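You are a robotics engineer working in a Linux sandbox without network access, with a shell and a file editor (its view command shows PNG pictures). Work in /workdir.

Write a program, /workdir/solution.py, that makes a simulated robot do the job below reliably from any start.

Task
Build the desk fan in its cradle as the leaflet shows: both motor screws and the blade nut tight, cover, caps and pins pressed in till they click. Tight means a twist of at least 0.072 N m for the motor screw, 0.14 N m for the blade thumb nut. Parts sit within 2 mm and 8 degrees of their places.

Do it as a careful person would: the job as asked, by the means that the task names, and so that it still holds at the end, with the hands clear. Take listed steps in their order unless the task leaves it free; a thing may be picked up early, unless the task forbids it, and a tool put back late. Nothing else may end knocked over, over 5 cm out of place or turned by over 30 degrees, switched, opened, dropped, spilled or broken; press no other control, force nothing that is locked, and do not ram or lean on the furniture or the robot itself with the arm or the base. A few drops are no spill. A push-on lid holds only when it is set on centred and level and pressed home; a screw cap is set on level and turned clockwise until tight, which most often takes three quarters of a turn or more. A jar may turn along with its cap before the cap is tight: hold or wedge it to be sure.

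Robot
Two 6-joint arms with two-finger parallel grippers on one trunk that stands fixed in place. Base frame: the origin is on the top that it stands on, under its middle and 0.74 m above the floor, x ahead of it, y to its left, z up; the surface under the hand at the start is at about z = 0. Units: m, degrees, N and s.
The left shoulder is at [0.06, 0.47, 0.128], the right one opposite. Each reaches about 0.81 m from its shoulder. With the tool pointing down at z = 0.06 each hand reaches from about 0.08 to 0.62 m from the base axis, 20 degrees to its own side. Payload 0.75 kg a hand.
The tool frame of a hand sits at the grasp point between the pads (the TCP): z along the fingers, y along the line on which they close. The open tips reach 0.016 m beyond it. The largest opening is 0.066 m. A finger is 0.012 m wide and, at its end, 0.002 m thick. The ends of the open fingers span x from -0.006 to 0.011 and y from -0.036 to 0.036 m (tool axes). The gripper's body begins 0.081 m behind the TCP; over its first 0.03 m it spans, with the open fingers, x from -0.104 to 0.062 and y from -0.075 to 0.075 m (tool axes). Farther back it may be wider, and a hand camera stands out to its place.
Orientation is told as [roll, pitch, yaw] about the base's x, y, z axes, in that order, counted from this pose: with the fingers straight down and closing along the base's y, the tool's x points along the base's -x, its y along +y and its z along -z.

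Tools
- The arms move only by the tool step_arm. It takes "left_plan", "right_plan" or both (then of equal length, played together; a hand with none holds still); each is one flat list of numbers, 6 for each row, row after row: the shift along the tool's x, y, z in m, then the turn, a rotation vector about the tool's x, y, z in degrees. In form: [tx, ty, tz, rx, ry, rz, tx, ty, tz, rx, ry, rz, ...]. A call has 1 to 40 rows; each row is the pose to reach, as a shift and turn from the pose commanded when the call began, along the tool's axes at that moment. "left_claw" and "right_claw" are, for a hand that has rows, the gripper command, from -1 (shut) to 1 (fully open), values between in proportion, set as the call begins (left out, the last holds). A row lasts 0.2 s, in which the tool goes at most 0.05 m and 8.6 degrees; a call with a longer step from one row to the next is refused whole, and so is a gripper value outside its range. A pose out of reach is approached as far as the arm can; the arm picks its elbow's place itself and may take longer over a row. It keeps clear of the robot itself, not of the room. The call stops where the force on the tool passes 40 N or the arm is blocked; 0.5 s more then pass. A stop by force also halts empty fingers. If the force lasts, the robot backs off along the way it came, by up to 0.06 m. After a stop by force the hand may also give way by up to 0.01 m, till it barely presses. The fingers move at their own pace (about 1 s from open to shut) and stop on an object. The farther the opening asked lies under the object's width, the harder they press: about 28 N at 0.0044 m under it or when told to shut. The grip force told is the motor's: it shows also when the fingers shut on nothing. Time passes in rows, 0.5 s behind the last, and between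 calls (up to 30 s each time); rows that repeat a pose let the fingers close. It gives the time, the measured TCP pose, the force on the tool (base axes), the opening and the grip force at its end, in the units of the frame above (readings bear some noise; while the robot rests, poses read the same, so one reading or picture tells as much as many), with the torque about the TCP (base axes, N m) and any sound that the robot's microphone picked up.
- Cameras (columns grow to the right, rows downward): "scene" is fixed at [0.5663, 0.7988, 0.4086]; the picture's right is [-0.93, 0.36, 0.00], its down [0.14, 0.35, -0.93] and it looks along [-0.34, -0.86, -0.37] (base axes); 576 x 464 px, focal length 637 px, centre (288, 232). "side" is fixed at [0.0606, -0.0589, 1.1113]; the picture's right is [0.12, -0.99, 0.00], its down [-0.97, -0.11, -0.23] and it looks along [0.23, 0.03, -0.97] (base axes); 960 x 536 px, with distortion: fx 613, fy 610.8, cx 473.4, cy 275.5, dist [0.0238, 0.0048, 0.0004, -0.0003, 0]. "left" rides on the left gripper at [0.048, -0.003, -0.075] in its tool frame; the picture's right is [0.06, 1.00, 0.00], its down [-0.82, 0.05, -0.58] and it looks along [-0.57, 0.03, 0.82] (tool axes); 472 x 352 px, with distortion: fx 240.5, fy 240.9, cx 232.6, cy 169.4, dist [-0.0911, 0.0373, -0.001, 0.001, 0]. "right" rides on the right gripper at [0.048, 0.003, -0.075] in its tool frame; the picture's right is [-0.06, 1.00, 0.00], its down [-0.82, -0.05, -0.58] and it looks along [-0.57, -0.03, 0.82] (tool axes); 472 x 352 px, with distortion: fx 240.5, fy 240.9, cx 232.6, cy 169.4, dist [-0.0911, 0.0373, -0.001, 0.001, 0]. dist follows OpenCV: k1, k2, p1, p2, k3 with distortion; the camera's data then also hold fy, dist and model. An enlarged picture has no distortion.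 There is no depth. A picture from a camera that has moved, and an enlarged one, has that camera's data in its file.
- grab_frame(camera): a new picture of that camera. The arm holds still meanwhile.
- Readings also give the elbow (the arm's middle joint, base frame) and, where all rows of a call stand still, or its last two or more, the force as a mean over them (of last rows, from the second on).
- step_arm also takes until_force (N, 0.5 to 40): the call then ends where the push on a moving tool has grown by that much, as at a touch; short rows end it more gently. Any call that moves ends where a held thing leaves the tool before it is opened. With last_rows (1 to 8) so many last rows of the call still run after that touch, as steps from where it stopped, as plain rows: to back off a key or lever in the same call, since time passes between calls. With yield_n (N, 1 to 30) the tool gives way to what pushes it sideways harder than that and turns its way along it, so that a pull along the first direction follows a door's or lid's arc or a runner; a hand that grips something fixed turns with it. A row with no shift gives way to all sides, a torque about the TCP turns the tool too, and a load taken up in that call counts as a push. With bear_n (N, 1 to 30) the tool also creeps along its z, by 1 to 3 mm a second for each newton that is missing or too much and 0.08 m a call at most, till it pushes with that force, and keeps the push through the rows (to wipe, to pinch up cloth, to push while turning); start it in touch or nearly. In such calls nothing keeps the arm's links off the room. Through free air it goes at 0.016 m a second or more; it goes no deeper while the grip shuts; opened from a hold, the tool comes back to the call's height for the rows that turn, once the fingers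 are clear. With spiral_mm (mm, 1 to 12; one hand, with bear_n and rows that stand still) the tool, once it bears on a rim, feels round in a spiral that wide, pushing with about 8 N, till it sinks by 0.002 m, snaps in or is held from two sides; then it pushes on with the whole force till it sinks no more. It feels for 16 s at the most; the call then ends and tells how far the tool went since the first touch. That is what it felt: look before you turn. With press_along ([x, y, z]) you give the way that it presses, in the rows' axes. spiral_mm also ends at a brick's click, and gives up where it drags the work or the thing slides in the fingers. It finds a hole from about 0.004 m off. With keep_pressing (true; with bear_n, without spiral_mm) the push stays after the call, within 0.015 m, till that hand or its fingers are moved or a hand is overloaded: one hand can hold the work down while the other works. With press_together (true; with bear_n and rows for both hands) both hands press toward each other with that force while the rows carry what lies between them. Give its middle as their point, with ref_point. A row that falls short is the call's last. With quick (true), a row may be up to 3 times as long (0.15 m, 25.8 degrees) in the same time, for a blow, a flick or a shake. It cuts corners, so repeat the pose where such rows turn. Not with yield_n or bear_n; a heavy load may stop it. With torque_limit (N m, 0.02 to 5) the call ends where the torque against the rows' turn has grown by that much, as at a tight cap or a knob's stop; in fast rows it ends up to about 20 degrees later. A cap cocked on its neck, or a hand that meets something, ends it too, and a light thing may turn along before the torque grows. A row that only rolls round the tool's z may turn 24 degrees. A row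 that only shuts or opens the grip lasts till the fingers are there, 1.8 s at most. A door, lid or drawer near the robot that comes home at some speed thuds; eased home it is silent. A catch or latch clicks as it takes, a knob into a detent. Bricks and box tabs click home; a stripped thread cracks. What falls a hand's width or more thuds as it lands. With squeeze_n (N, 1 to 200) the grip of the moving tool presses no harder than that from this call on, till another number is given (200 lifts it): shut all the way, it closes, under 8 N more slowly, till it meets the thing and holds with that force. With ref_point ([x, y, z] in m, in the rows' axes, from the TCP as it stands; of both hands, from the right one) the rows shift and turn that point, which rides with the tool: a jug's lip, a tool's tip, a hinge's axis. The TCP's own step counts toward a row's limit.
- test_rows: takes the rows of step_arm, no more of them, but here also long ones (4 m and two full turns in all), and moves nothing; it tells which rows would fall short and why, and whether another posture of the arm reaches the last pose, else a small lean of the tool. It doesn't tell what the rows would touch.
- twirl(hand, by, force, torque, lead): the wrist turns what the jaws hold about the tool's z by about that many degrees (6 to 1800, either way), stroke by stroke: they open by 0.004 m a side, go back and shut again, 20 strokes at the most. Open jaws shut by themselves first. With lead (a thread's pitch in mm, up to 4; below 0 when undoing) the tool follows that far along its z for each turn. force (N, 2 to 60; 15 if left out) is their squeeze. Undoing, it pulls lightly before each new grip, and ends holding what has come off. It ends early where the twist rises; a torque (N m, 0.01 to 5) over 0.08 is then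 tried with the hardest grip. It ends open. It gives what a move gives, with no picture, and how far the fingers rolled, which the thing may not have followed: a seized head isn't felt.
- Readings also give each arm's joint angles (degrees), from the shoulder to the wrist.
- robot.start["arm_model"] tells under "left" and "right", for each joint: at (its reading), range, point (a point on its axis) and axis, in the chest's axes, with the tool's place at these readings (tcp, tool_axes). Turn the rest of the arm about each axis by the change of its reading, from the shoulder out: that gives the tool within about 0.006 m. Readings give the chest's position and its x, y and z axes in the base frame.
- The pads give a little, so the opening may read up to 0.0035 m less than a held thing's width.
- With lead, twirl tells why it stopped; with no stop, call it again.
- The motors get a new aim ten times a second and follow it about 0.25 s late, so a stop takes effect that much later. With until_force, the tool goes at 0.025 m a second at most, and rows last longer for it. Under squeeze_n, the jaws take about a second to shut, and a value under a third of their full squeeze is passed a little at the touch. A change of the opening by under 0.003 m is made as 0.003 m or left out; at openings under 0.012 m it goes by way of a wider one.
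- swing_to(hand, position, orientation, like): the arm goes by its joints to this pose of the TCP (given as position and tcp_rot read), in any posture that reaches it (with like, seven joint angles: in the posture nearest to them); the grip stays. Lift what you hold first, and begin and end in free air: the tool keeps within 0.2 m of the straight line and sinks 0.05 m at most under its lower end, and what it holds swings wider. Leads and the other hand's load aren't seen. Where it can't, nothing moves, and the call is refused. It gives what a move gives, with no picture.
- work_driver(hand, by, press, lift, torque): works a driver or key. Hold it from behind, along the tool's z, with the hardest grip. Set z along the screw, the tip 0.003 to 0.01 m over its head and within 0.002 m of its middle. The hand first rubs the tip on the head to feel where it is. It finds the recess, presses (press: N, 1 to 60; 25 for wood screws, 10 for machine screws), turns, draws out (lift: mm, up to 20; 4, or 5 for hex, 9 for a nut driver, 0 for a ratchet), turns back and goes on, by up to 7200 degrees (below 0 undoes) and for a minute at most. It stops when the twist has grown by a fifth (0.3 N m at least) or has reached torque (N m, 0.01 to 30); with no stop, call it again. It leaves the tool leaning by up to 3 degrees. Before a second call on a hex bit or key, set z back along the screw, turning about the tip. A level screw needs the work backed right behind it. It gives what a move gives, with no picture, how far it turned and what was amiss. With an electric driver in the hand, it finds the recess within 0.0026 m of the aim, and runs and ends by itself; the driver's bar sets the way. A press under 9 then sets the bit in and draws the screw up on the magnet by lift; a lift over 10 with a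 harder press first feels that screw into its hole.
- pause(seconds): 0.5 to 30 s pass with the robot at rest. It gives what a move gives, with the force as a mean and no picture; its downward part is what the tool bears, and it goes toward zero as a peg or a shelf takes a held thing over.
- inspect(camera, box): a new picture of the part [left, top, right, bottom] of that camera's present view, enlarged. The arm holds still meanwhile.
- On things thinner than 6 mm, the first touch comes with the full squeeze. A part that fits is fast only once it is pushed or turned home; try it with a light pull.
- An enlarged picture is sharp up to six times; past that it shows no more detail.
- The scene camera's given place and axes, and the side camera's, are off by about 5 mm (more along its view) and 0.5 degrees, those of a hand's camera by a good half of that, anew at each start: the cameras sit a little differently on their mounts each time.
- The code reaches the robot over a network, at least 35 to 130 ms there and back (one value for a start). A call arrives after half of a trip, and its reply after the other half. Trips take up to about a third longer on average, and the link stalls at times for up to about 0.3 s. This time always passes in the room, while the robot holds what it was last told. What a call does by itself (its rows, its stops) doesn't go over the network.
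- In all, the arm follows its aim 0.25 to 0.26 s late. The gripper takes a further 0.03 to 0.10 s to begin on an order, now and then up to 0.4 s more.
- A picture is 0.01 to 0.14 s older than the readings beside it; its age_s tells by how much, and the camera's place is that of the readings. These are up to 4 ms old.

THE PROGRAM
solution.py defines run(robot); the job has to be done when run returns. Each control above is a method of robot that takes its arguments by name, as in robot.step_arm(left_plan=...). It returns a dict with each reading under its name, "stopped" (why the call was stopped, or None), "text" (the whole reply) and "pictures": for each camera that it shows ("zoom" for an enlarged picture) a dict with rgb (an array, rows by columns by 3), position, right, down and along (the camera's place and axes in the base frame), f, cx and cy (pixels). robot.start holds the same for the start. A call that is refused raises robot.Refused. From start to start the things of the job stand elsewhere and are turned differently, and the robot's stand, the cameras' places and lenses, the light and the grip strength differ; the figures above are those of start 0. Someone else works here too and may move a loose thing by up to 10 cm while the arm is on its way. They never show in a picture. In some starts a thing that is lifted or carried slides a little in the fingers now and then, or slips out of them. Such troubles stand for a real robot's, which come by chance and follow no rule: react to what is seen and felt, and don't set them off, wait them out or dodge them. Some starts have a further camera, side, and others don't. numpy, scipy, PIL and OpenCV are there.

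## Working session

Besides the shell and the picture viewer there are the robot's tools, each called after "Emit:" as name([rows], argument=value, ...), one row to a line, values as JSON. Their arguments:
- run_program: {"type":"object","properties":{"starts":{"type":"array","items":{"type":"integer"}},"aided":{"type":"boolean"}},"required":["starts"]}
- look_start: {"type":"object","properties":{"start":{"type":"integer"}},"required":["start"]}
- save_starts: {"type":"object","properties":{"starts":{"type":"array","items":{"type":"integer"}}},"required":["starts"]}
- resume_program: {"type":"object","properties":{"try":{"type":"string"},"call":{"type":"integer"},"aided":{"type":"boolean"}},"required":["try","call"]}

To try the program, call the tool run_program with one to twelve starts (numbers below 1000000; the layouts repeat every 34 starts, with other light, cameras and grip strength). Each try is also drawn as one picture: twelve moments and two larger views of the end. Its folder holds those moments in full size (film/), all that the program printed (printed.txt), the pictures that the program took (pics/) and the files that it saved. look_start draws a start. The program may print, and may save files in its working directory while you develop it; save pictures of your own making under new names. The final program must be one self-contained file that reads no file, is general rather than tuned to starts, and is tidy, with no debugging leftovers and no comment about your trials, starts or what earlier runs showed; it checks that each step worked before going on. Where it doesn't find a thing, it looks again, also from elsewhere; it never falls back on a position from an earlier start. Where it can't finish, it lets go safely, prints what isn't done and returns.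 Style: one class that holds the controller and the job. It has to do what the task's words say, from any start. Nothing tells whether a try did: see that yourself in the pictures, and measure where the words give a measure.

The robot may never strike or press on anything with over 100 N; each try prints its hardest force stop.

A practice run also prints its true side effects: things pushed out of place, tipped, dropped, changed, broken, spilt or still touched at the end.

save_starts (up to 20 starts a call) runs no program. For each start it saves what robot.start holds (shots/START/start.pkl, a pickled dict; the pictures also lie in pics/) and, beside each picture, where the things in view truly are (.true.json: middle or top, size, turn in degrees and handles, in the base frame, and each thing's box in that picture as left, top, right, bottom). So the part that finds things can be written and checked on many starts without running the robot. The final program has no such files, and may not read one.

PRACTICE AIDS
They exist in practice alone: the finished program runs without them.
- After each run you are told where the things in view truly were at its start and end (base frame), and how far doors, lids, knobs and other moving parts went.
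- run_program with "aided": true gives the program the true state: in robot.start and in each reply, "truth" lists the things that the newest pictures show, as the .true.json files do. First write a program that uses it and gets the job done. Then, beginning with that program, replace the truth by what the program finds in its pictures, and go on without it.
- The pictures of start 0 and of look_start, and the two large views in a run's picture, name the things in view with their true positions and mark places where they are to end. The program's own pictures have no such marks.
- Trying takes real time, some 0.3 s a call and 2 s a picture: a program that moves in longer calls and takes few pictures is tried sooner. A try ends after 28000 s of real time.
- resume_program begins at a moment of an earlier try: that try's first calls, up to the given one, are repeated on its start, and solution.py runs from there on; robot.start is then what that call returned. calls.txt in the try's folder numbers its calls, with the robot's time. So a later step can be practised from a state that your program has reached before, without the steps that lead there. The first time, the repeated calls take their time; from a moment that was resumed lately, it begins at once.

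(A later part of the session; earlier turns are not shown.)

```bash
cd /workdir; cat src/40_look.py src/42_survey.py src/44_detect.py
```

```text
    # --------------------------------------------------------------- looking

    def picture(self, arm, points=None, margin=6.0, most=5.0):
        """An undistorted picture from a hand's camera, enlarged to the points with a margin (mm)."""
        size, lens = arm.size, arm.lens
        low, high = np.zeros(2), size
        if points is not None:
            seen = apply(inverse(self.tool(arm) @ arm.mount), points)
            depth = np.maximum(seen[:, 2:], 0.02)
            rays = np.clip(np.vstack([(seen[:, :2] + way * margin * MM) / depth for way in (1, -1)]), -1.2, 1.2)
            square = (rays ** 2).sum(1, keepdims=True)
            pixels = rays * (1 + lens["dist"][0] * square + lens["dist"][1] * square ** 2) * lens["f"]
            pixels = np.clip(pixels + (lens["cx"], lens["cy"]), 0, size)
            span = size * np.clip((np.ptp(pixels, axis=0) / size).max(), 1 / most, 1)
            low = np.clip((pixels.min(0) + pixels.max(0) - span) / 2, 0, size - span)
            high = low + span
        return self.snap(arm, low, high)

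    def snap(self, arm, low, high):
        shot = self.robot.inspect(camera=arm.name, box=np.r_[low, high].tolist())["pictures"]["zoom"]
        read = self.told_angles(arm, self.told_camera(shot) @ inverse(arm.told_mount))
        tool, mate = chain(arm.base, read + arm.zeros)[6], self.other(arm)
        image = shot["rgb"].astype(np.float32)
        return SimpleNamespace(image=cv2.GaussianBlur(image, (0, 0), 0.7), f=shot["f"], read=read, tool=tool,
                               centre=np.array([shot["cx"], shot["cy"]]) - 0.5, view=inverse(tool @ arm.mount),
                               hands=[(tool, arm.width), (self.tool(mate), mate.width)])

    def eye_pose(self, arm, target, distance, roll=0.0, slant=(0.0, 0.0), up=0.25):
        """The tool pose from which the camera sees the target, above the fingers, from that far.

        slant: the line of sight's lean (degrees) outward from the shoulder and to the left of that.
        roll: the camera's turn about that line; at 0 the fingers are on the shoulder's side.
        """
        out = np.degrees(np.arctan2(*(np.array(target) - arm.base[:3, 3])[1::-1]))
        sight = shift(*target) @ turn(z=out) @ turn(slant[1], -slant[0]) @ turn(z=roll - 90) @ turn(x=180)
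        return sight @ shift(z=-distance) @ turn(x=-np.degrees(np.arctan(up))) @ inverse(arm.mount)

    # ----------------------------------------------------------- calibration

    def match_readings(self):
        """Learns how the told places of the cameras go with the told tool poses."""
        steps = {arm.name: [] for arm in self.arms}
        for _ in range(4):
            self.note(self.robot.pause(seconds=1.5))
            for arm in self.arms:
                shot = self.robot.inspect(camera=arm.name, box=[0, 0, *arm.size.tolist()])["pictures"]["zoom"]
                steps[arm.name].append(step_of(inverse(self.told_pose(arm.name) @ arm.told_mount) @ self.told_camera(shot)))
        for arm in self.arms:
            arm.told_mount = arm.told_mount @ motion(np.mean(steps[arm.name][1:], 0))

    def recalibrate(self, arm):
        """Fits the arm's errors to all its sights of the cradle."""
        reads = np.array([sight.read for sight in arm.sights])

        def misses(errors):
            base, zeros, mount = self.geometry(arm, errors)
            cameras = chain(base, reads + zeros)[:, 6] @ mount
            return np.array([sight.scale @ step_of(camera @ sight.cradle) for sight, camera in zip(arm.sights, cameras)])

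        for number in range(6):
            miss = misses(arm.errors)
            trust = 1 / np.sqrt(1 + (miss ** 2).sum(1, keepdims=True) / (15 if number > 2 else np.inf))
            slopes = np.array([((misses(arm.errors + step) - miss) * trust).ravel() for step in np.eye(18) * 1e-6]).T / 1e-6
            rows = np.r_[slopes, np.diag(1 / DOUBT)]
            arm.errors = arm.errors - np.linalg.lstsq(rows, np.r_[(miss * trust).ravel(), arm.errors / DOUBT], rcond=None)[0]
        arm.base, arm.zeros, arm.mount = self.geometry(arm, arm.errors)
        self.note_stands()
        return (misses(arm.errors) ** 2).sum(1)

    def sight_cradle(self, arm):
        """Finds the cradle in a new picture and adds that to the arm's sights."""
        count = len(arm.sights)
        picture = self.picture(arm) if count < 2 else self.picture(arm, CRADLE.points, 25 if count < 4 else 8)
        tries = [(12, 2, (0,))] * (count > 3) + [(40, 3, (-4, 0, 4))] * (count > 0) + [(110, 4.5, range(-8, 9, 4))]
        for radius, grain, yaws in tries:
            fits = []
            for guess in self.search(CRADLE, picture, shift(), radius, yaws, grain):
                for lean in [(0, 0)] + [(4, 0), (-4, 0), (0, 4), (0, -4)] * (radius > 20):
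                    rough = self.fit(CRADLE, [picture], guess @ turn(*lean), (20, 20, 20, 5, 5, 5), 3 * grain)
                    fits.append(self.fit(CRADLE, [picture], rough.pose, (20, 20, 20, 5, 5, 5), 3))
            best = max(fits, key=lambda fit: fit.count, default=None)
            if best and best.share > 0.62 and best.count > 200:
                noise = 2 * np.linalg.inv(best.grip) + np.diag(np.array([0.25, 0.25, 0.25, 0.06, 0.06, 0.06]) * UNITS) ** 2
                arm.sights.append(SimpleNamespace(read=picture.read, cradle=picture.view @ best.pose,
                                                  scale=np.linalg.inv(np.linalg.cholesky(noise))))
                return self.recalibrate(arm)

    def calibrate(self, arm):
        """Looks at the cradle from many sides to learn where the arm and its camera truly are."""
        views = [(0.36, 0, (10, 0)), (0.34, 60, (15, 0)), (0.34, -60, (15, 0)), (0.3, 0, (-5, 15)), (0.3, 180, (15, 0)),
                 (0.27, 110, (30, -15)), (0.27, -110, (30, 15)), (0.3, 0, (30, -20)), (0.25, 90, (0, 10)),
                 (0.25, -90, (0, -10)), (0.24, 150, (-5, -12)), (0.24, -150, (35, 12)), (0.26, 30, (20, 25)),
                 (0.26, -30, (-5, -22)), (0.3, 75, (35, 0)), (0.3, -75, (5, 20)), (0.33, 20, (0, 0))]
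        for distance, roll, slant in views:
            for _ in range(40):
                goal = posture(arm.base, self.eye_pose(arm, (0.015, 0, 0), distance, roll, slant, 0.3))
                if goal is not None and self.room(arm, goal) > 0.03 and chain(arm.base, goal)[6, 2, 3] > 0.11:
                    self.travel(arm, goal, rest=2)
                    misses = self.sight_cradle(arm)
                    if misses is not None and (misses < 25).sum() >= 12:
                        return
                    break
                distance, roll = distance + self.random.normal(0.002, 0.01), roll + self.random.normal(0, 8)
                slant = slant + self.random.normal((1, 0), 3)
        if len(arm.sights) < 6:
            raise Trouble("the cradle wasn't found")


    # ---------------------------------------------------------------- survey

    def go_and_see(self, arm, target, distance, floor, slant=(0, 0), scatter=14):
        """Takes the arm to a free posture in which its camera sees the target; tells whether there was one.

        floor: the least height of the tool. scatter: how far (degrees) the slant may stray.
        """
        self.park(self.other(arm))
        best = (np.inf, None)
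        for attempt in range(260):
            if attempt > 90 and best[1] is not None:
                break
            away = self.random.normal(0, scatter * (0.4 + attempt / 130), 2)
            far = distance * self.random.uniform(0.92, 1.08 + attempt / 1000)
            pose = self.eye_pose(arm, target, far, self.random.uniform(-180, 180), away + slant)
            goal = posture(arm.base, pose)
            if goal is None or pose[2, 3] < floor or goal[2] < 30 * DEG:
                continue
            cost = norm(away) / 10 + np.abs(goal - self.angles(arm)).max() * 0.5
            if cost < best[0] and self.room(arm, goal, width=OPEN).min() > 0.022:
                sight = np.linspace(target, (pose @ arm.mount)[:3, 3], 12)[4:]
                if self.gaps(sight).min() > 0.012:
                    best = (cost, goal)
        if best[1] is not None:
            self.travel(arm, best[1], rest=3)
            if arm.width < 0.05:
                self.set_claw(arm, OPEN)
        return best[1] is not None

    def nearer(self, point):
        """Both arms, the one nearer to the point first."""
        return sorted(self.arms, key=lambda arm: norm(arm.base[:2, 3] - point[:2]))

    def panorama(self, arm):
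        """Four enlarged pictures of what lies beyond the fingers, joined into one."""
        tiles = [self.snap(arm, arm.size * corner, arm.size * np.add(corner, 0.35))
                 for corner in itertools.product((0.18, 0.47), (0.02, 0.31))]
        whole, size = SimpleNamespace(**vars(tiles[-1])), np.array(tiles[0].image.shape[1::-1])
        rays = np.array([(np.array([(0, 0), size]) - tile.centre) / tile.f for tile in tiles])
        low, high = np.sort(rays[:, 0], 0)[1], np.sort(rays[:, 1], 0)[-2]
        whole.centre, total = -low * whole.f, 0
        fade = np.outer(*(np.minimum(np.arange(n), np.arange(n)[::-1]) + 0.01 for n in size[::-1])).astype(np.float32)
        for tile in tiles:
            scale = whole.f / tile.f
            layers = np.dstack([tile.image * fade[..., None], fade])
            total = total + cv2.warpAffine(layers, np.c_[np.eye(2) * scale, whole.centre - tile.centre * scale],
                                           ((high - low) * whole.f).astype(int))
        whole.image = total[..., :3] / np.maximum(total[..., 3:], 1e-6)
        return whole

    def note_leaflet(self, pictures):
        """Narrows the room kept for the leaflet to where it stands."""
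        guesses = [guess for picture in pictures for guess in self.search(LEAFLET, picture, shift(0.195), 60, range(-12, 13), 4, 2)]
        fits = [self.fit(LEAFLET, pictures, guess, (30, 30, 1, 0.3, 0.3, 5), 8) for guess in guesses]
        best = max(fits, key=lambda fit: fit.count, default=None)
        if best and best.share > 0.7 and best.count > 60:
            self.blocks["leaflet"] = np.array([(*apply(best.pose, (0.1 + 0.006 * i, 0, 0))[:2] / MM, heading(best.pose),
                                                102 - 6 * i, 213, 0, 26 + 20.8 * i) for i in range(13)])

    def sweep(self, spots):
        """Overlapping pictures of the bench round the spots."""
        pictures = []
        for arm in self.arms:
            for x, y in spots:
                if (y > 0) == (arm is self.left) and self.go_and_see(arm, (x, y, 0), 0.29, 0.12):
                    pictures.append(self.panorama(arm))
        return pictures

    # ------------------------------------------------------------- detecting

    @staticmethod
    def grain_of(image):
        """For each pixel how surely a sharp edge runs there, times the cosine and sine of twice its angle."""
        across, down = (cv2.Sobel(image, cv2.CV_32F, *order) / 4 for order in ((1, 0), (0, 1)))
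        energy = (across ** 2 + down ** 2).mean(2) + 1e-6
        ridge = np.maximum(np.sqrt(energy) - cv2.GaussianBlur(np.sqrt(energy), (0, 0), 1.5), 0) ** 2
        sure = ridge / (ridge + 0.8 * np.median(energy) + 0.1 + 0.01 * energy) / energy
        return np.dstack([(across ** 2 - down ** 2).mean(2) * sure, 2 * (across * down).mean(2) * sure])

    def chart(self, pictures, z, cell):
        """The pictures' edges as seen from straight above on a level, each place from its best picture."""
        origin = np.array([AREA[0][0], AREA[1][0], z]) * MM
        size = (np.ptp(AREA, axis=1) / cell).astype(int)
        chart, best = np.zeros((*size[::-1], 2), np.float32), np.zeros(size[::-1], np.float32)
        for picture in pictures:
            height, width = picture.image.shape[:2]
            pixels = np.dstack(np.meshgrid(np.linspace(0, width, 48), np.linspace(0, height, 36))).reshape(-1, 2)
            camera = inverse(picture.view)
            rays = np.c_[(pixels - picture.centre) / picture.f, np.ones(len(pixels))] @ camera[:3, :3].T
            points = camera[:3, 3] + rays * ((origin[2] - camera[2, 3]) / np.minimum(rays[:, 2], -0.3))[:, None]
            free = np.pad(~self.behind_fingers(picture, points).reshape(36, 48)[1:-1, 1:-1], 1).astype(np.uint8)
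            inward = np.clip(cv2.distanceTransform(free, cv2.DIST_L2, 3) - 1, 0, 9)
            worth = (inward * unit(rays)[:, 2].reshape(36, 48) ** 4).astype(np.float32)
            cells = (points - origin)[:, :2] / (cell * MM)
            low, high = np.clip([cells.min(0), cells.max(0)], 0, size).astype(int)
            if (high - low).min() > 20:
                warp = cv2.findHomography(cells[free.ravel() > 0] - low, pixels[free.ravel() > 0])[0]
                fine = max(int(round(cell * MM * picture.f / camera[2, 3] * 0.7)), 1)
                finer = np.array([[1, 0, (1 - fine) / 2], [0, 1, (1 - fine) / 2], [0, 0, fine]])
                level = cv2.warpPerspective(picture.image, warp @ finer, (high - low) * fine, flags=cv2.INTER_LINEAR | cv2.WARP_INVERSE_MAP,
                                            borderMode=cv2.BORDER_REPLICATE)
                edges = cv2.resize(self.grain_of(level), high - low, interpolation=cv2.INTER_AREA) * fine
                worth = cv2.warpPerspective(cv2.resize(worth, (width, height)), warp, high - low, flags=cv2.INTER_LINEAR | cv2.WARP_INVERSE_MAP)
                box = np.s_[low[1]:high[1], low[0]:high[0]]
                better = worth > best[box]
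                chart[box][better], best[box][better] = edges[better], worth[better]
        return chart, origin

    def spot(self, part, rest, pictures, count, floor=0):
        """The poses on a floor of that height (mm) at which the part's edges match the pictures best.

        rest: its pose at the bench's origin.
        """
        fold = 1 if 30 < tilt(rest) < 150 else part.fold
        above = SimpleNamespace(view=inverse(shift(z=2) @ DOWN), f=2000, centre=np.array([500, 500]), hands=[],
                                image=np.empty((1000, 1000, 0)))
        points, tangents, _ = self.edges(part.model, rest, above)
        points, tangents = apply(rest, points) / MM, tangents @ rest[:3, :3].T
        near = np.abs(points[:, 2] - part.level) < 6.5
        points, angles = points[near, :2], np.arctan2(tangents[near, 1], tangents[near, 0])
        reach = norm(points).max()
        cell = 0.8 if reach < 22 else 1.5
        chart, origin = self.chart(pictures, floor + part.level, cell)
        half = int(reach / cell) + 2
        yaws = np.linspace(0, 360 / fold, int(2 * np.pi * reach / fold / (2.4 * cell)), endpoint=False) if fold else [0]
        best, turns = np.full(chart.shape[:2], -np.inf, np.float32), np.zeros(chart.shape[:2])
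        chart = cv2.copyMakeBorder(cv2.GaussianBlur(chart, (0, 0), 1.0), half, half, half, half, cv2.BORDER_CONSTANT)
        for yaw in yaws:
            at = np.round(points @ turn(z=yaw)[:2, :2].T / cell).astype(int) + half
            twice = 2 * (angles + yaw * DEG)
            template = np.zeros((2 * half + 1, 2 * half + 1, 2), np.float32)
            np.add.at(template, (at[:, 1], at[:, 0]), -np.c_[np.cos(twice), np.sin(twice)])
            score = cv2.matchTemplate(chart, template, cv2.TM_CCORR) / len(points)
            turns[score > best], best = yaw, np.maximum(best, score)
        return [spot @ rest for spot in self.peaks(best, turns, origin, cell, count, floor)]

    def spot_lying(self, part, pictures, count, floor):
        """The poses at which a part may lie flat: where both its ends and both sides of its head and its shank show."""
        cell, rest, pad = 0.8, lie(part, *part.lies[0]), 40
        chart, origin = self.chart(pictures, floor + part.level, cell)
        chart, middle = np.pad(chart, ((pad, pad), (pad, pad), (0, 0))), part.model.middle[2]
        sides = [np.linspace((a[2] - middle, side * r), (b[2] - middle, side * r), int(norm(b - a) / (1.6 * MM)) + 3)[1:-1]
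                 for a, b, r, _, _ in part.model.tubes[:2] for side in (1, -1)]
        ends = []
        for z, inward in ((part.model.points[:, 2].min(), MM), (part.model.points[:, 2].max(), -MM)):
            r = 0.7 * norm(part.model.points[part.model.points[:, 2] == z, :2]).max()
            ends.append(np.linspace((z + inward - middle, -r), (z + inward - middle, r), 4))
        height, width = np.subtract(chart.shape[:2], 2 * pad)
        best, turns = np.zeros((height, width), np.float32), np.zeros((height, width))
        for yaw in range(0, 360, 10):
            across, score = chart @ np.float32([np.cos(2 * yaw * DEG), np.sin(2 * yaw * DEG)]), 1
            along, across = (cv2.GaussianBlur(np.clip(way * across, 0, 0.3), (0, 0), 0.9) for way in (-1, 1))
            for edges, strokes in ((along, sides), (cv2.dilate(across, np.ones((5, 5), np.uint8)), ends)):
                for stroke in strokes:
                    cells = np.round(stroke @ turn(z=yaw)[:2, :2].T / (cell * MM)).astype(int) + pad
                    score = score * (sum(edges[y:y + height, x:x + width] for x, y in cells) / len(cells) + 0.005)
            turns[score > best], best = yaw, np.maximum(best, score)
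        return [spot @ rest for spot in self.peaks(best ** (1 / 6), turns, origin, cell, count, floor)]

    def peaks(self, score, turns, origin, cell, count, floor):
        """The places and turns of the highest scores on a chart, leaving out those inside tall things or in the air."""
        rows, columns = np.nonzero((score >= cv2.dilate(score, np.ones((15, 15), np.uint8))) & (score > 0.01))
        spots = np.c_[origin[:2] + np.c_[columns, rows] * cell * MM, np.full(len(rows), floor * MM)]
        free = (self.gaps(spots + (0, 0, 12.5 * MM)) > 0) & ((self.gaps(spots) < 9 * MM) | (floor == 0))
        order = np.argsort(-score[rows, columns] * free)[:min(count, free.sum())]
        return [lying(*spots[i, :2], turns[rows[i], columns[i]], floor * MM) for i in order]

    def views_of(self, point, pictures, least=8 * MM):
        """The pictures that show the point with that much room round it, the best first."""
        rooms = []
        for picture in pictures:
            pixel, depth = self.project(picture, point)
            room = np.r_[pixel, picture.image.shape[1::-1] - pixel].min() * depth / picture.f
            if room > least and depth > 0.05:
                rooms.append((room - 0.1 * self.behind_fingers(picture, point + RING).mean(), picture))
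        return [picture for _, picture in sorted(rooms, key=lambda item: -item[0])]

    def detect(self, part, pictures, least=0.42):
        """The pose of the part on the bench that the pictures bear out best, or None."""
        best, others = (least, None), np.vstack([self.blocks[thing.name] for thing in self.things if thing.name in self.blocks])
        poses = [pose for pose in self.spot(part, shift(), pictures, 30) if self.gaps(pose[:3, 3], blocks=others) > 0]
        for rank, pose in enumerate(poses):
            views = self.views_of(apply(pose, part.model.middle), pictures, 0.02 - part.radius)[:4]
            for guess in [pose, pose @ turn(z=180)][:1 + (part.fold == 1)] if views else ():
                fits = []
                for picture in views:
                    fits.append(self.fit(part.model, [picture], guess, self.slack(part, 8, 1, 0.3, 8), 4))
                    if fits[0].share < 0.3:
                        break
                merit = sum(fit.count for fit in fits) / (sum(fit.shown for fit in fits) + 12) - 0.08 * (rank > 0)
                if merit > best[0]:
                    best = (merit, max(fits, key=lambda fit: fit.count).pose)
        return best[1]

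    def floors(self, spots, radius):
        """The heights (mm) of what may bear a part that near to the spots, the widest first."""
        side = np.arange(-radius, radius, radius / 9)
        grid = np.array([(x + a, y + b, 0) for x, y in spots for a in side for b in side if np.hypot(a, b) < radius])
        tops = {0, *(top for blocks in self.blocks.values() for top in np.round(blocks[:, 6]) if top < 80)}
        bare = {top: (np.abs(np.minimum(self.gaps(grid + (0, 0, (top + 2) * MM)) / MM, top + 2) - 2) < 0.6).sum() for top in tops}
        floors = []
        for top in sorted(tops, key=bare.get, reverse=True):
            if bare[top] > 3 and all(abs(top - floor) > 9 for floor in floors):
                floors.append(top)
        return floors or [0]

    def suspects(self, part, pictures, floor):
        """The places on a floor where a part may be, the likeliest first."""
        if not part.lies:
            poses = [self.detect(part, pictures)] * (floor == 0) + self.spot(part, shift(), pictures, 1 + (floor == 0), floor)
            return [apply(pose, part.model.middle) for pose in poses if pose is not None]
        axis, (height, lean) = np.linspace((0, 0, 0.1), (0, 0, 1.9), 6) * part.model.middle, part.lies[-1]
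        poses = [pose for pose in self.spot_lying(part, pictures, 30, floor)
                 if self.gaps(apply(pose, axis) * (1, 1, 0) + (0, 0, (floor + 12.5) * MM)).min() > -MM]
        poses = poses[:2 if floor else len(pictures) // 2 + 5]
        if lean == 180:
            poses += self.spot(part, lie(part, height, lean), pictures, 1 if floor else len(pictures) // 4 + 2, floor)
        return [apply(pose, part.model.middle) for pose in poses]
```

```bash
cd /workdir; cat src/50_things.py src/54_plan.py
```

```text
    # ---------------------------------------------------------------- things

    def add_thing(self, part, pose):
        thing = SimpleNamespace(part=part, name=f"{part.name} {len(self.things)}", fitted=False, tight=False, stuck=False,
                                fallen=False, since=0, failed=[])
        self.things.append(thing)
        self.note_thing(thing, pose)
        return thing

    def note_thing(self, thing, pose, anchor=True):
        """Records where a thing is (None: unknown) and the room that it takes.

        anchor: whether later looks are to keep to this height.
        """
        thing.pose, part = pose, thing.part
        if pose is None:
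            self.blocks.pop(thing.name, None)
            return
        if anchor:
            thing.height = apply(pose, part.model.middle)[2]
        if tilt(pose) < 12:
            blocks = (HOLLOW if part is HOUSING and thing.fitted else part.blocks) + (0, 0, heading(pose), 0, 0, 0, pose[2, 3] / MM)
            blocks[:, :2] = apply(pose, blocks[:, :3] * (MM, MM, 0))[:, :2] / MM
        else:
            thing.pose = belly_down(pose) if part.lies else pose
            balls = part.balls[part.balls[:, 3] > MM] if part.lies else part.balls
            (x, y, z), r = apply(pose, balls[:, :3]).T / MM, balls[:, 3] / MM
            blocks = np.c_[x, y, 0 * r, r, r, r, z + r]
        self.blocks[thing.name] = blocks

    def all_of(self, part):
        return [thing for thing in self.things if thing.part is part]

    def the(self, part):
        return self.all_of(part)[0]

    @staticmethod
    def middle(thing):
        return apply(thing.pose, thing.part.model.middle)

    def screens(self, arm, thing):
        """The other things that may hide some of the thing from the arm's camera."""
        screens = [(CRADLE, shift())] * bool(thing.part.lies)
        for other in self.things:
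            if arm.load is not None and other is arm.load.thing:
                if other is not thing:
                    screens.append((other.part.model, self.tool(arm) @ arm.load.pose))
            elif other is not thing and other.name in self.blocks:
                apart = norm(other.pose[:2, 3] - thing.pose[:2, 3])
                if apart < other.part.radius + thing.part.radius + 0.03:
                    screens.append((WHIRL if other.part is ROTOR and other.fitted else other.part.model, other.pose))
        return screens

    def close_up(self, arm, part, pose, margin):
        return self.picture(arm, apply(pose, part.balls[:, :3]), margin + part.balls[:, 3].max() / MM)

    @staticmethod
    def slack(part, aside, up, lean, spin):
        return aside, aside, up, lean, lean, spin if part.fold else 0.01

    def locate(self, arm, thing, radius, askew=False):
        """Fits a thing in a new picture; it is sought that far (mm) from where it was.

        askew: whether it may also be higher or lower, or tilted.
        """
        part, screens, upright = thing.part, self.screens(arm, thing), tilt(thing.pose) < 30 or not thing.part.lies
        picture = self.close_up(arm, part, thing.pose, radius + 3)
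        guesses = [thing.pose]
        if radius > 3:
            yaws = (0,) if upright and not part.fold else range(0, 360 // part.fold, 4) if upright and radius > 10 else (-5, 0, 5)
            guesses += self.search(part.model, picture, thing.pose, radius, yaws, 1, 2, screens)
        free, reach, least = 8 if radius > 3 else 2, 2 + askew, 0.0
        if part is SCREW and upright:
            leans = [shift(z=0.016) @ turn(x, y) @ shift(z=-0.016) for x, y in ((0, 0), (10, 0), (-10, 0), (0, 10), (0, -10))]
            guesses, reach, least = [guess @ lean for guess in guesses for lean in leans], 1.2, 0.6 if askew else 0.48
        slack = self.slack(part, free, *(3, 4) if askew else (1.5, 0.4), free) if upright else (1, 8, 8, 10, 2, 0.01)
        fits = [self.fit(part.model, [picture], guess, slack, reach, screens,
                         raised(guess, thing.height - apply(guess, part.model.middle)[2])) for guess in guesses]
        best = max(fits, key=lambda fit: fit.merit)
        clear = self.proof(part.model, best.pose, picture, screens) > best.shown * (0.3 if part is SCREW else 0.45)
        if clear and best.share > 0.5 and best.exact > least and best.count > (50 if thing.fitted else 25):
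            self.note_thing(thing, best.pose, askew)
            return True
        return False

    def look_at(self, thing, askew=False):
        """Takes a camera to where the thing was; returns the arm that then sees it, or None."""
        middle = self.middle(thing)
        for arm in self.nearer(middle):
            if self.go_and_see(arm, middle, 0.14 + thing.part.radius, middle[2] + 0.05, scatter=10):
                return arm if self.locate(arm, thing, 12, askew) else None
        return None

    def check_load(self, arm):
        """Fits the held thing in a new picture; tells whether it was seen."""
        load, part = arm.load, arm.load.part
        if not self.holds(arm):
            raise Trouble(f"the {part.name} isn't held")
        picture = self.close_up(arm, part, self.tool(arm) @ load.pose, 7)
        details = [self.picture(arm, apply(picture.tool @ load.pose, [(0, 0, 0), (0, 0, 0.06)]), 10, 6)] if part is DRIVER else []
        pivot, small = picture.tool @ shift(*FINGER_ENDS), part in (SCREW, PIN)
        slack = self.slack(part, 2, 1.5, 6 if small else 3, 3)
        near = list(itertools.product((0, 1, -1)[:3 if part is SCREW else 1], (0,), (0, 6, -6), (0, 6, -6)[:3 if small else 1], (0,)))
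        far = [(*slid, 0, 0) for slid in itertools.product((0, 4, -4), (0, 4, -3), (0, 12, -12, 24, -24)) if any(slid)]
        far += itertools.product((0,), (0,), (0, 12, -12), (0,), (10, -10, 20, -20))
        fits = []
        for slides, least in ((near, 0.85 if small else 0.6), (far, 0.7 if small else 0.45)):
            for x, z, lean, roll, skew in slides:
                moved = pivot @ shift(x * MM, 0, z * MM) @ turn(roll, lean, skew) @ shift(*-FINGER_ENDS)
                fit = self.fit(part.model, [picture, *details], moved @ load.pose, slack, 1.2 if part is SCREW else 2.5,
                               prior=picture.tool @ load.taken if slides is near else None)
                fits.append((fit.merit * (1 if slides is near else 0.8), slides is far, fit))
            _, slid, best = max(fits, key=lambda item: item[0])
            if best.share > least and best.count > 20:
                load.pose = inverse(picture.tool) @ best.pose
                if slid or norm(step_of(inverse(load.taken) @ load.pose) / UNITS / slack) > 2.5:
                    load.taken = load.pose
                return True
        return False

    @staticmethod
    def holds(arm):
        return arm.load.width - min(5 * MM, arm.load.width / 2) < arm.width < arm.load.width + 3.5 * MM

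    # ------------------------------------------------------------- searching

    @staticmethod
    def attitudes(part):
        """How a loose part may lie at the origin, each with the turns on the level that make it look different."""
        if part.lies:
            return [(lie(part, height, lean), range(0, 360 if lean < 170 else 1, 8)) for height, lean in part.lies]
        leans = [shift(z=0.15 * part.radius) @ turn(y=17) @ turn(z=spin) for spin in range(0, 360 // (part.fold or 360), 60)]
        return [(shift(), range(0, 360 // (part.fold or 360), 5))] + [(lean, range(0, 360, 5 if part.fold else 45)) for lean in leans]

    def likeness(self, part, pictures, guess, screens):
        """How well all the pictures bear out the part near the guess, and its fit in each."""
        poses, slack = [guess] * len(pictures), self.slack(part, 6, 6, 14, 14)
        for reach in (3, 1):
            fits = [self.fit(part.model, [picture], pose, slack, reach, screens) for picture, pose in zip(pictures, poses)]
            poses = [fit.pose for fit in fits]
        found = sum(fit.exact * fit.shown + self.proof(part.model, fit.pose, picture, screens) for picture, fit in zip(pictures, fits))
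        apart = step_of(shift(*-part.model.middle) @ inverse(poses[0]) @ poses[-1] @ shift(*part.model.middle)) / UNITS
        balls, fixtures = part.balls[part.balls[:, 3] > MM * bool(part.lies)], [self.blocks[name] for name in ("plate", "brackets", "rack")]
        sunk = max(min((balls[:, 3] - self.gaps(apply(pose, balls[:, :3]), blocks=np.vstack(fixtures))).max() for pose in poses),
                   -self.gaps(apply(poses[0], part.model.middle)) - 3 * MM) / MM
        share = found / (2 * max(sum(fit.shown for fit in fits), 130) + 20) - max(sunk - 2, 0) / 20
        return share - max(norm(apart[3:5]) - 8, 0) / 100 - max(norm(apart[:3]) - 5, 0) / 50, fits

    def seen(self, part, pictures, rests, radius):
        """The pose of a loose part that all the pictures show that near (mm) to one of the resting places, or None."""
        screens = [(CRADLE, shift())] + [(thing.part.model, thing.pose) for thing in self.things if thing.fitted and thing.part is not ROTOR]
        best, grain, slack = (0.61, None), max(part.radius / (22 * MM), radius / 25, 1), self.slack(part, 6, 6, 14, 14)
        for picture, rest in itertools.product(pictures, rests):
            guesses = [guess for pose, yaws in self.attitudes(part)
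                       for guess in self.search(part.model, picture, shift(*rest) @ pose, radius, yaws, grain, 2)]
            fits = [self.fit(part.model, [picture], guess, slack, 2.5 * grain, screens) for guess in guesses]
            for rough in sorted(fits, key=lambda fit: -fit.merit)[:3]:
                best = max(best, self.likeness(part, pictures, rough.pose, screens), key=lambda item: item[0])
        views = [(picture, fit.pose) for picture, fit in zip(pictures, best[1] or ()) if fit.count > 30]
        if not views:
            return None
        middles = np.array([apply(pose, part.model.middle) for _, pose in views])
        rays = unit(middles - [inverse(picture.view)[:3, 3] for picture, _ in views])
        weights = np.eye(3) - 0.9 * rays[:, :, None] * rays[:, None]
        middle = np.linalg.solve(weights.sum(0), np.einsum("nij,nj->i", weights, middles))
        return self.at_rest(part, middle, blend(views[0][1], views[-1][1], 0.5))

    def at_rest(self, part, middle, attitude):
        """The pose of a part with that middle and attitude, made exact if it is nearly flat on the bench or the cradle."""
        (x, y, _), height, lean = attitude[:3, 2], middle[2] / MM, tilt(attitude)
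        plate = 8 * (self.gaps(middle * (1, 1, 0), blocks=self.blocks["plate"]) < 0)
        usual = (part.lies[0], part.lies[-1]) if part.lies else [(part.model.middle[2] / MM, 0)]
        flats = [(flat + rise, slope) for flat, slope in usual for rise in (0, plate)]
        height, lean = next((flat for flat in flats if abs(flat[0] - height) < 2.6 and abs(flat[1] - lean) < 4), (height - 0.7, lean))
        pose = lying(*middle[:2], np.degrees(np.arctan2(y, x))) @ lie(part, height, lean)
        return pose if part.lies else pose @ turn(z=heading(inverse(pose) @ attitude))

    def examine(self, part, spot, floors, radius=10):
        """Finds out from two sides how a loose part lies on one of the floors, that near (mm) to a spot; or None."""
        reach, radius = max(part.model.middle[2], part.radius) + 3 * MM, max(radius, part.radius / MM * bool(part.lies))
        rests = np.array([(*spot, floor * MM) for floor in sorted(floors)])
        points = rests + (0, 0, part.level * MM)
        for arm in self.nearer(spot):
            pictures = [self.picture(arm, points, radius + reach / MM) for slant in ((12, 22), (12, -22))
                        if self.go_and_see(arm, points[-1], 0.12 + reach + radius * MM, points[-1, 2] + 0.05, slant, 7)]
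            if pictures:
                return self.seen(part, pictures, rests, radius)
        return None

    def strays(self, part, pictures, floors=(0,)):
        """Yields the poses of loose parts that the pictures lead to and that aren't known yet."""
        tried = []
        for floor in floors:
            for middle in self.suspects(part, pictures, floor):
                known = [self.middle(thing) for thing in self.all_of(part) if thing.pose is not None]
                if all(norm(middle - other) > 0.011 for other in known + tried):
                    tried.append(middle)
                    pose = self.examine(part, middle[:2], [floor])
                    if pose is not None and all(norm(apply(pose, part.model.middle) - other) > 0.006 for other in known):
                        yield pose

    def find_pins(self, pictures):
        lost = [pin for pin in self.all_of(PIN) if pin.pose is None]
        for pin, pose in zip(lost, self.strays(PIN, pictures)):
            self.note_thing(pin, pose)

    def sightings(self, kinds, spot, radius):
        """Yields (kind, pose or None) for ever wider looks: that near (mm) to a spot, round about, all over the bench."""
        rounds = [SPOTS, [(x + 0.06, y - 0.07) for x, y in SPOTS]]
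        if spot is not None:
            for kind in kinds:
                yield kind, self.examine(kind, spot, self.floors([spot], radius * MM + kind.radius / 2), radius)
            rounds = [[spot], spot + 0.08 * np.array(CORNERS)] + rounds
        for spots in rounds:
            pictures = self.sweep(spots)
            for kind in kinds if pictures else ():
                yield kind, next(self.strays(kind, pictures, self.floors(spots, 0.09)), None)

    def find(self, thing):
        """Looks for a thing where it was last, then farther and farther off."""
        last, spot = thing.pose, None if thing.pose is None else self.middle(thing)[:2]
        if last is not None and not thing.fallen and tilt(last) < 30 and (self.look_at(thing, True) or self.look_at(thing, True)):
            return
        self.note_thing(thing, None)
        kinds = (MOTOR, TIPPED_MOTOR) if thing.part in (MOTOR, TIPPED_MOTOR) else (thing.part,)
        for kind, pose in self.sightings(kinds, spot, 35 if thing.fallen else 12):
            others = [self.middle(other) for other in self.all_of(kind) if other.pose is not None]
            if pose is not None and all(norm(apply(pose, kind.model.middle) - other) > 0.006 for other in others):
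                thing.part, thing.fallen = kind, False
                return self.note_thing(thing, pose)
        self.note_thing(thing, last)
        raise Trouble(f"the {thing.part.name} wasn't found")

    # -------------------------------------------------------------- planning

    @staticmethod
    def grasps(thing, rough):
        """The ways to hold a thing, as tool poses in its frame; rough ones only serve to move it about the bench."""
        part, ways = thing.part, []
        spare = min(part.spare, 7 * MM) if rough else part.spare

        def add(ends, cost=0.0, width=part.width, spare=spare):
            ways.append(SimpleNamespace(pose=ends @ DOWN @ shift(*-FINGER_ENDS), width=width, opening=width + spare,
                                        cost=cost, rough=rough))

        if part is DRIVER:
            add(shift(*part.hold) @ turn(y=-14) @ shift(z=-0.014))
        elif part is ROTOR:
            for gap, closing, lean in itertools.product(range(106, 466, 72), ACROSS, (0, 15, -15, 30, -30)[:5 if rough else 1]):
                add(turn(z=gap) @ shift(5 * MM, 0, part.hold[2]) @ turn(z=closing) @ turn(y=lean))
        elif part is NUT and not rough:
            for closing in part.closings:
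                add(shift(*part.hold) @ turn(z=closing) @ shift(-FINGER_ENDS[0]))
        elif part is PIN or part.lies and tilt(thing.pose) > 30:
            standing, holds = not 20 < tilt(thing.pose) < 160, part.holds[:3 if rough else 1]
            skews = range(0, 360, 30) if standing else (0, 22, -22)[:3 if rough else 1]
            leans = range(-50, 51, 10) if tilt(thing.pose) < 160 else (30, -30)
            for (along, width, depth, cost), lean, closing, skew in itertools.product(holds, leans, ACROSS, skews):
                centre = shift(z=along * MM) @ turn(y=tilt(thing.pose)) @ turn(z=skew)
                ends = centre @ turn(y=lean) @ shift(-lean / 20 * MM, 0, -depth * MM) @ turn(z=closing)
                askew = bool(skew) and not standing
                add(ends, cost + 2 * askew, (width + 1.5 * askew) * MM, spare + askew * MM)
        else:
            offsets = {COVER.name: (0, 20, -20, 40, -40, 56, -56), BATTERY.name: (0, 13, -13, 25, -25)}.get(part.name, (0,))
            offsets = offsets if rough else offsets[:3 if part is COVER else 1]
            steepest = 60 if rough and part not in (HOUSING, GUARD) else 40
            for closing, lean, offset in itertools.product(part.closings, range(-steepest, steepest + 1, 10), offsets):
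                ends = shift(*part.hold) @ turn(z=closing) @ shift(offset * MM, 0, 3 * MM * abs(np.sin(lean * DEG)))
                add(ends @ turn(y=lean), abs(offset) / 8)
        return ways

    def ease(self, arm, poses, width, touching, brush=0.5):
        """How awkward it is for the arm to take the tool poses; infinite where it can't.

        brush: how deep (mm) the fingers may brush what stands beside them.
        """
        postures = []
        for pose in poses:
            postures.append(posture(arm.base, pose))
            if postures[-1] is None:
                return np.inf
        body, fingers = (gaps.min() / MM for gaps in self.clearance(arm, postures, width, None, touching, True))
        if body < 8 or fingers < -brush:
            return np.inf
        margins = np.minimum(postures - LOWEST, HIGHEST - postures).min(0) / DEG
        return (np.maximum(1 - margins / (10, 10, 22, 20, 22, 20), 0) ** 2).sum() * 6 \
            + max(1 - body / 30, 0) ** 2 * 3 + max(1 - fingers / 5, 0) ** 2 * 8 + ((180 - tilt(poses[0])) / 17) ** 2

    @staticmethod
    def tried(thing, tool):
        """The cost of a tool pose for being like those that have failed on the thing."""
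        return 12 * sum(norm((tool - failed)[:3, :3].ravel()) < 0.3 and norm((tool - failed)[:3, 3]) < 0.012 for failed in thing.failed)

    def picks(self, thing, rough=False, pose=None, ignore=()):
        """The feasible ways to take the thing up, the easiest first: (cost, arm, grasp)."""
        there = thing if pose is None else SimpleNamespace(part=thing.part, pose=pose)
        picks = []
        for arm, grasp in itertools.product(self.arms, self.grasps(there, rough)):
            tool = there.pose @ grasp.pose
            cost = grasp.cost + self.ease(arm, [tool, tool @ shift(z=-0.05), raised(tool, 0.025)], grasp.opening,
                                          [thing.name, *ignore], 3.5 if rough else 0.5)
            if cost < np.inf:
                picks.append((cost + self.tried(thing, tool), arm, grasp))
        return sorted(picks, key=lambda pick: pick[0])

    def plan(self, thing, picks, seats, touching=()):
        """The best way to take the thing to one of the seats, or None."""
        best = None
        for cost, arm, grasp in picks[:80]:
            for seat in seats if best is None or cost < best.cost - 0.1 else ():
                poses = [seat @ grasp.pose, raised(seat @ grasp.pose, 0.045)]
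                total = cost + self.ease(arm, poses, grasp.width + 6 * MM, [thing.name, *touching])
                if total < (best.cost if best else np.inf):
                    best = SimpleNamespace(cost=total, arm=arm, grasp=grasp, seat=seat)
        return best

    def free_spots(self, thing):
        """Places on the bare bench with room for the thing, those between the arms first."""
        grid = np.array([(x, y, 0) for x in np.arange(-0.2, 0.21, 0.015) for y in np.arange(-0.36, 0.37, 0.015)])
        room = self.gaps(grid, [thing.name]) - max(thing.part.radius, thing.part.model.middle[2] + 4 * MM)
        between = (self.left.base[:3, 3] + self.right.base[:3, 3]) / 2 * (1, 1, 0) + (0.14, 0, 0)
        spots = []
        for spot in grid[np.argsort(norm(grid - between) + 6 * np.maximum(0.035 - room, 0) + 9 * (room < 0.012))[:(room >= 0.012).sum()]]:
            if all(norm(spot - other) > 0.055 for other in spots):
                spots.append(spot)
        return spots[:16]

    def plan_aside(self, thing, picks, seats, touching):
        """The best way to put the thing on the bare bench, so that it can go from there to one of the seats."""
        part, rest, spare = thing.part, shift(), None
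        if part.lies:
            rest = lie(part, 0, -115 if tilt(thing.pose) > 160 else -part.lies[0][1])
            rest = raised(rest, -apply(rest, part.model.points)[:, 2].min())
        for spot in self.free_spots(thing):
            rests = [shift(*spot) @ turn(z=yaw) @ rest for yaw in range(0, 360, 30)]
            if part.lies and seats and tilt(rest) < 100:
                spare = spare or self.plan(thing, picks, rests)
                rests = [rest for rest in rests if self.goes_on(thing, rest, seats, touching)]
            way = self.plan(thing, picks, rests)
            if way and (part.lies or not seats or self.goes_on(thing, way.seat, seats, touching)):
                return way
            spare = spare or way
        return spare

    @staticmethod
    def floor_of(thing):
        balls = thing.part.balls
        return min(thing.pose[2, 3], (apply(thing.pose, balls[:, :3])[:, 2] - balls[:, 3]).min())

    def pushes(self, thing, yaw):
        """The ways to set shut fingers behind a thing, to push it along the yaw."""
        own, floor = self.blocks[thing.name], self.floor_of(thing)
        aim = own[:4 if thing.part.lies else 1, :2].mean(0) * MM
        for height in (2.5, 8):
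            behind = apply(lying(*aim, yaw, floor + height * MM), np.arange(130)[:, None] * (-MM, 0, 0))
            x, y, z = behind[(self.gaps(behind, blocks=own) > 2 * MM).argmax()]
            for arm, flip, back, aside, gap in itertools.product(self.arms, (90, -90), (0, 15, -15, -30), (0, 20, -20, 40, -40), (4, 12, 24)):
                start = lying(x, y, yaw, z) @ shift(-gap * MM) @ turn(aside, -back) @ turn(z=flip) @ DOWN @ shift(*-FINGER_ENDS)
                cost = height / 3 + gap / 10 + self.ease(arm, [start, start @ shift(z=-0.04)], 0, [])
                yield SimpleNamespace(cost=cost, arm=arm, start=start, opening=0, gap=gap * MM, pose=thing.pose)

    def pinches(self, thing):
        """The ways to pinch an oblong thing askew, which turns it some way, to drag it."""
        for arm, grasp, skew in itertools.product(self.arms, self.grasps(thing, True), (20, -20, 35, -35)):
            opening = (grasp.opening + 0.016 * np.sin(abs(skew) * DEG)) / np.cos(skew * DEG)
            if thing.part.fold in (1, 2) and opening < OPEN:
                ends = shift(*apply(thing.pose @ grasp.pose, FINGER_ENDS))
                skewed, turned = (ends @ turn(z=skew * share) @ inverse(ends) @ thing.pose for share in (1, 0.7))
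                start = skewed @ grasp.pose
                cost = self.ease(arm, [start, start @ shift(z=-0.04)], opening, [thing.name], 1.5)
                yield SimpleNamespace(cost=cost, arm=arm, start=start, opening=opening, gap=0, pose=turned)

    def plan_shove(self, thing):
        """The best way to slide a thing to where it can be taken up, or None."""
        centres, radii = apply(thing.pose, thing.part.balls[:, :3]), thing.part.balls[:, 3]
        pinches, best = list(self.pinches(thing)), None
        for yaw in range(0, 360, 30):
            along, runs = apply(turn(z=yaw), (1, 0, 0)), np.arange(0, 0.1, 0.003)
            sunk = np.array([(radii - self.gaps(centres + along * run, [thing.name])).max() for run in runs])
            under = self.middle(thing) * (1, 1, 0) + (0, 0, max(self.floor_of(thing) - 9 * MM, 0)) + along * runs[:, None]
            borne = (self.gaps(under, [thing.name]) < 0) | (under[:, 2] == 0)
            free = runs[(sunk > max(sunk[0], 0) + MM) | (borne < borne[0])].min(initial=1)
            ways = sorted([*self.pushes(thing, yaw), *pinches], key=lambda way: way.cost)[:20] if free > 0.008 else []
            for run in [run for run in (0.008, 0.015, 0.025, 0.05, 0.09) if run < free]:
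                ends = [shift(*along * (run + way.gap)) @ way.start for way in ways]
                costs = [way.cost + self.tried(thing, way.start) + run / 0.03
                         + self.ease(way.arm, [end, blend(way.start, end, 0.5), end @ shift(z=-0.04)], way.opening, [thing.name], 1.5)
                         for way, end in zip(ways, ends)]
                if min(costs) < (best.cost if best else np.inf):
                    way, end = ways[np.argmin(costs)], ends[np.argmin(costs)]
                    pose = shift(*along * run) @ way.pose
                    cost = min(costs) + min((pick[0] for pick in self.picks(thing, True, pose)), default=100)
                    if cost < (best.cost if best else np.inf):
                        best = SimpleNamespace(**{**vars(way), "cost": cost, "end": end, "pose": pose})
        return best

    def goes_on(self, thing, pose, seats, touching):
        """Whether the thing could be taken with ease from the pose to one of the seats."""
        way = self.plan(thing, self.picks(thing, pose=pose), seats, touching)
        return way is not None and way.cost < 17
```

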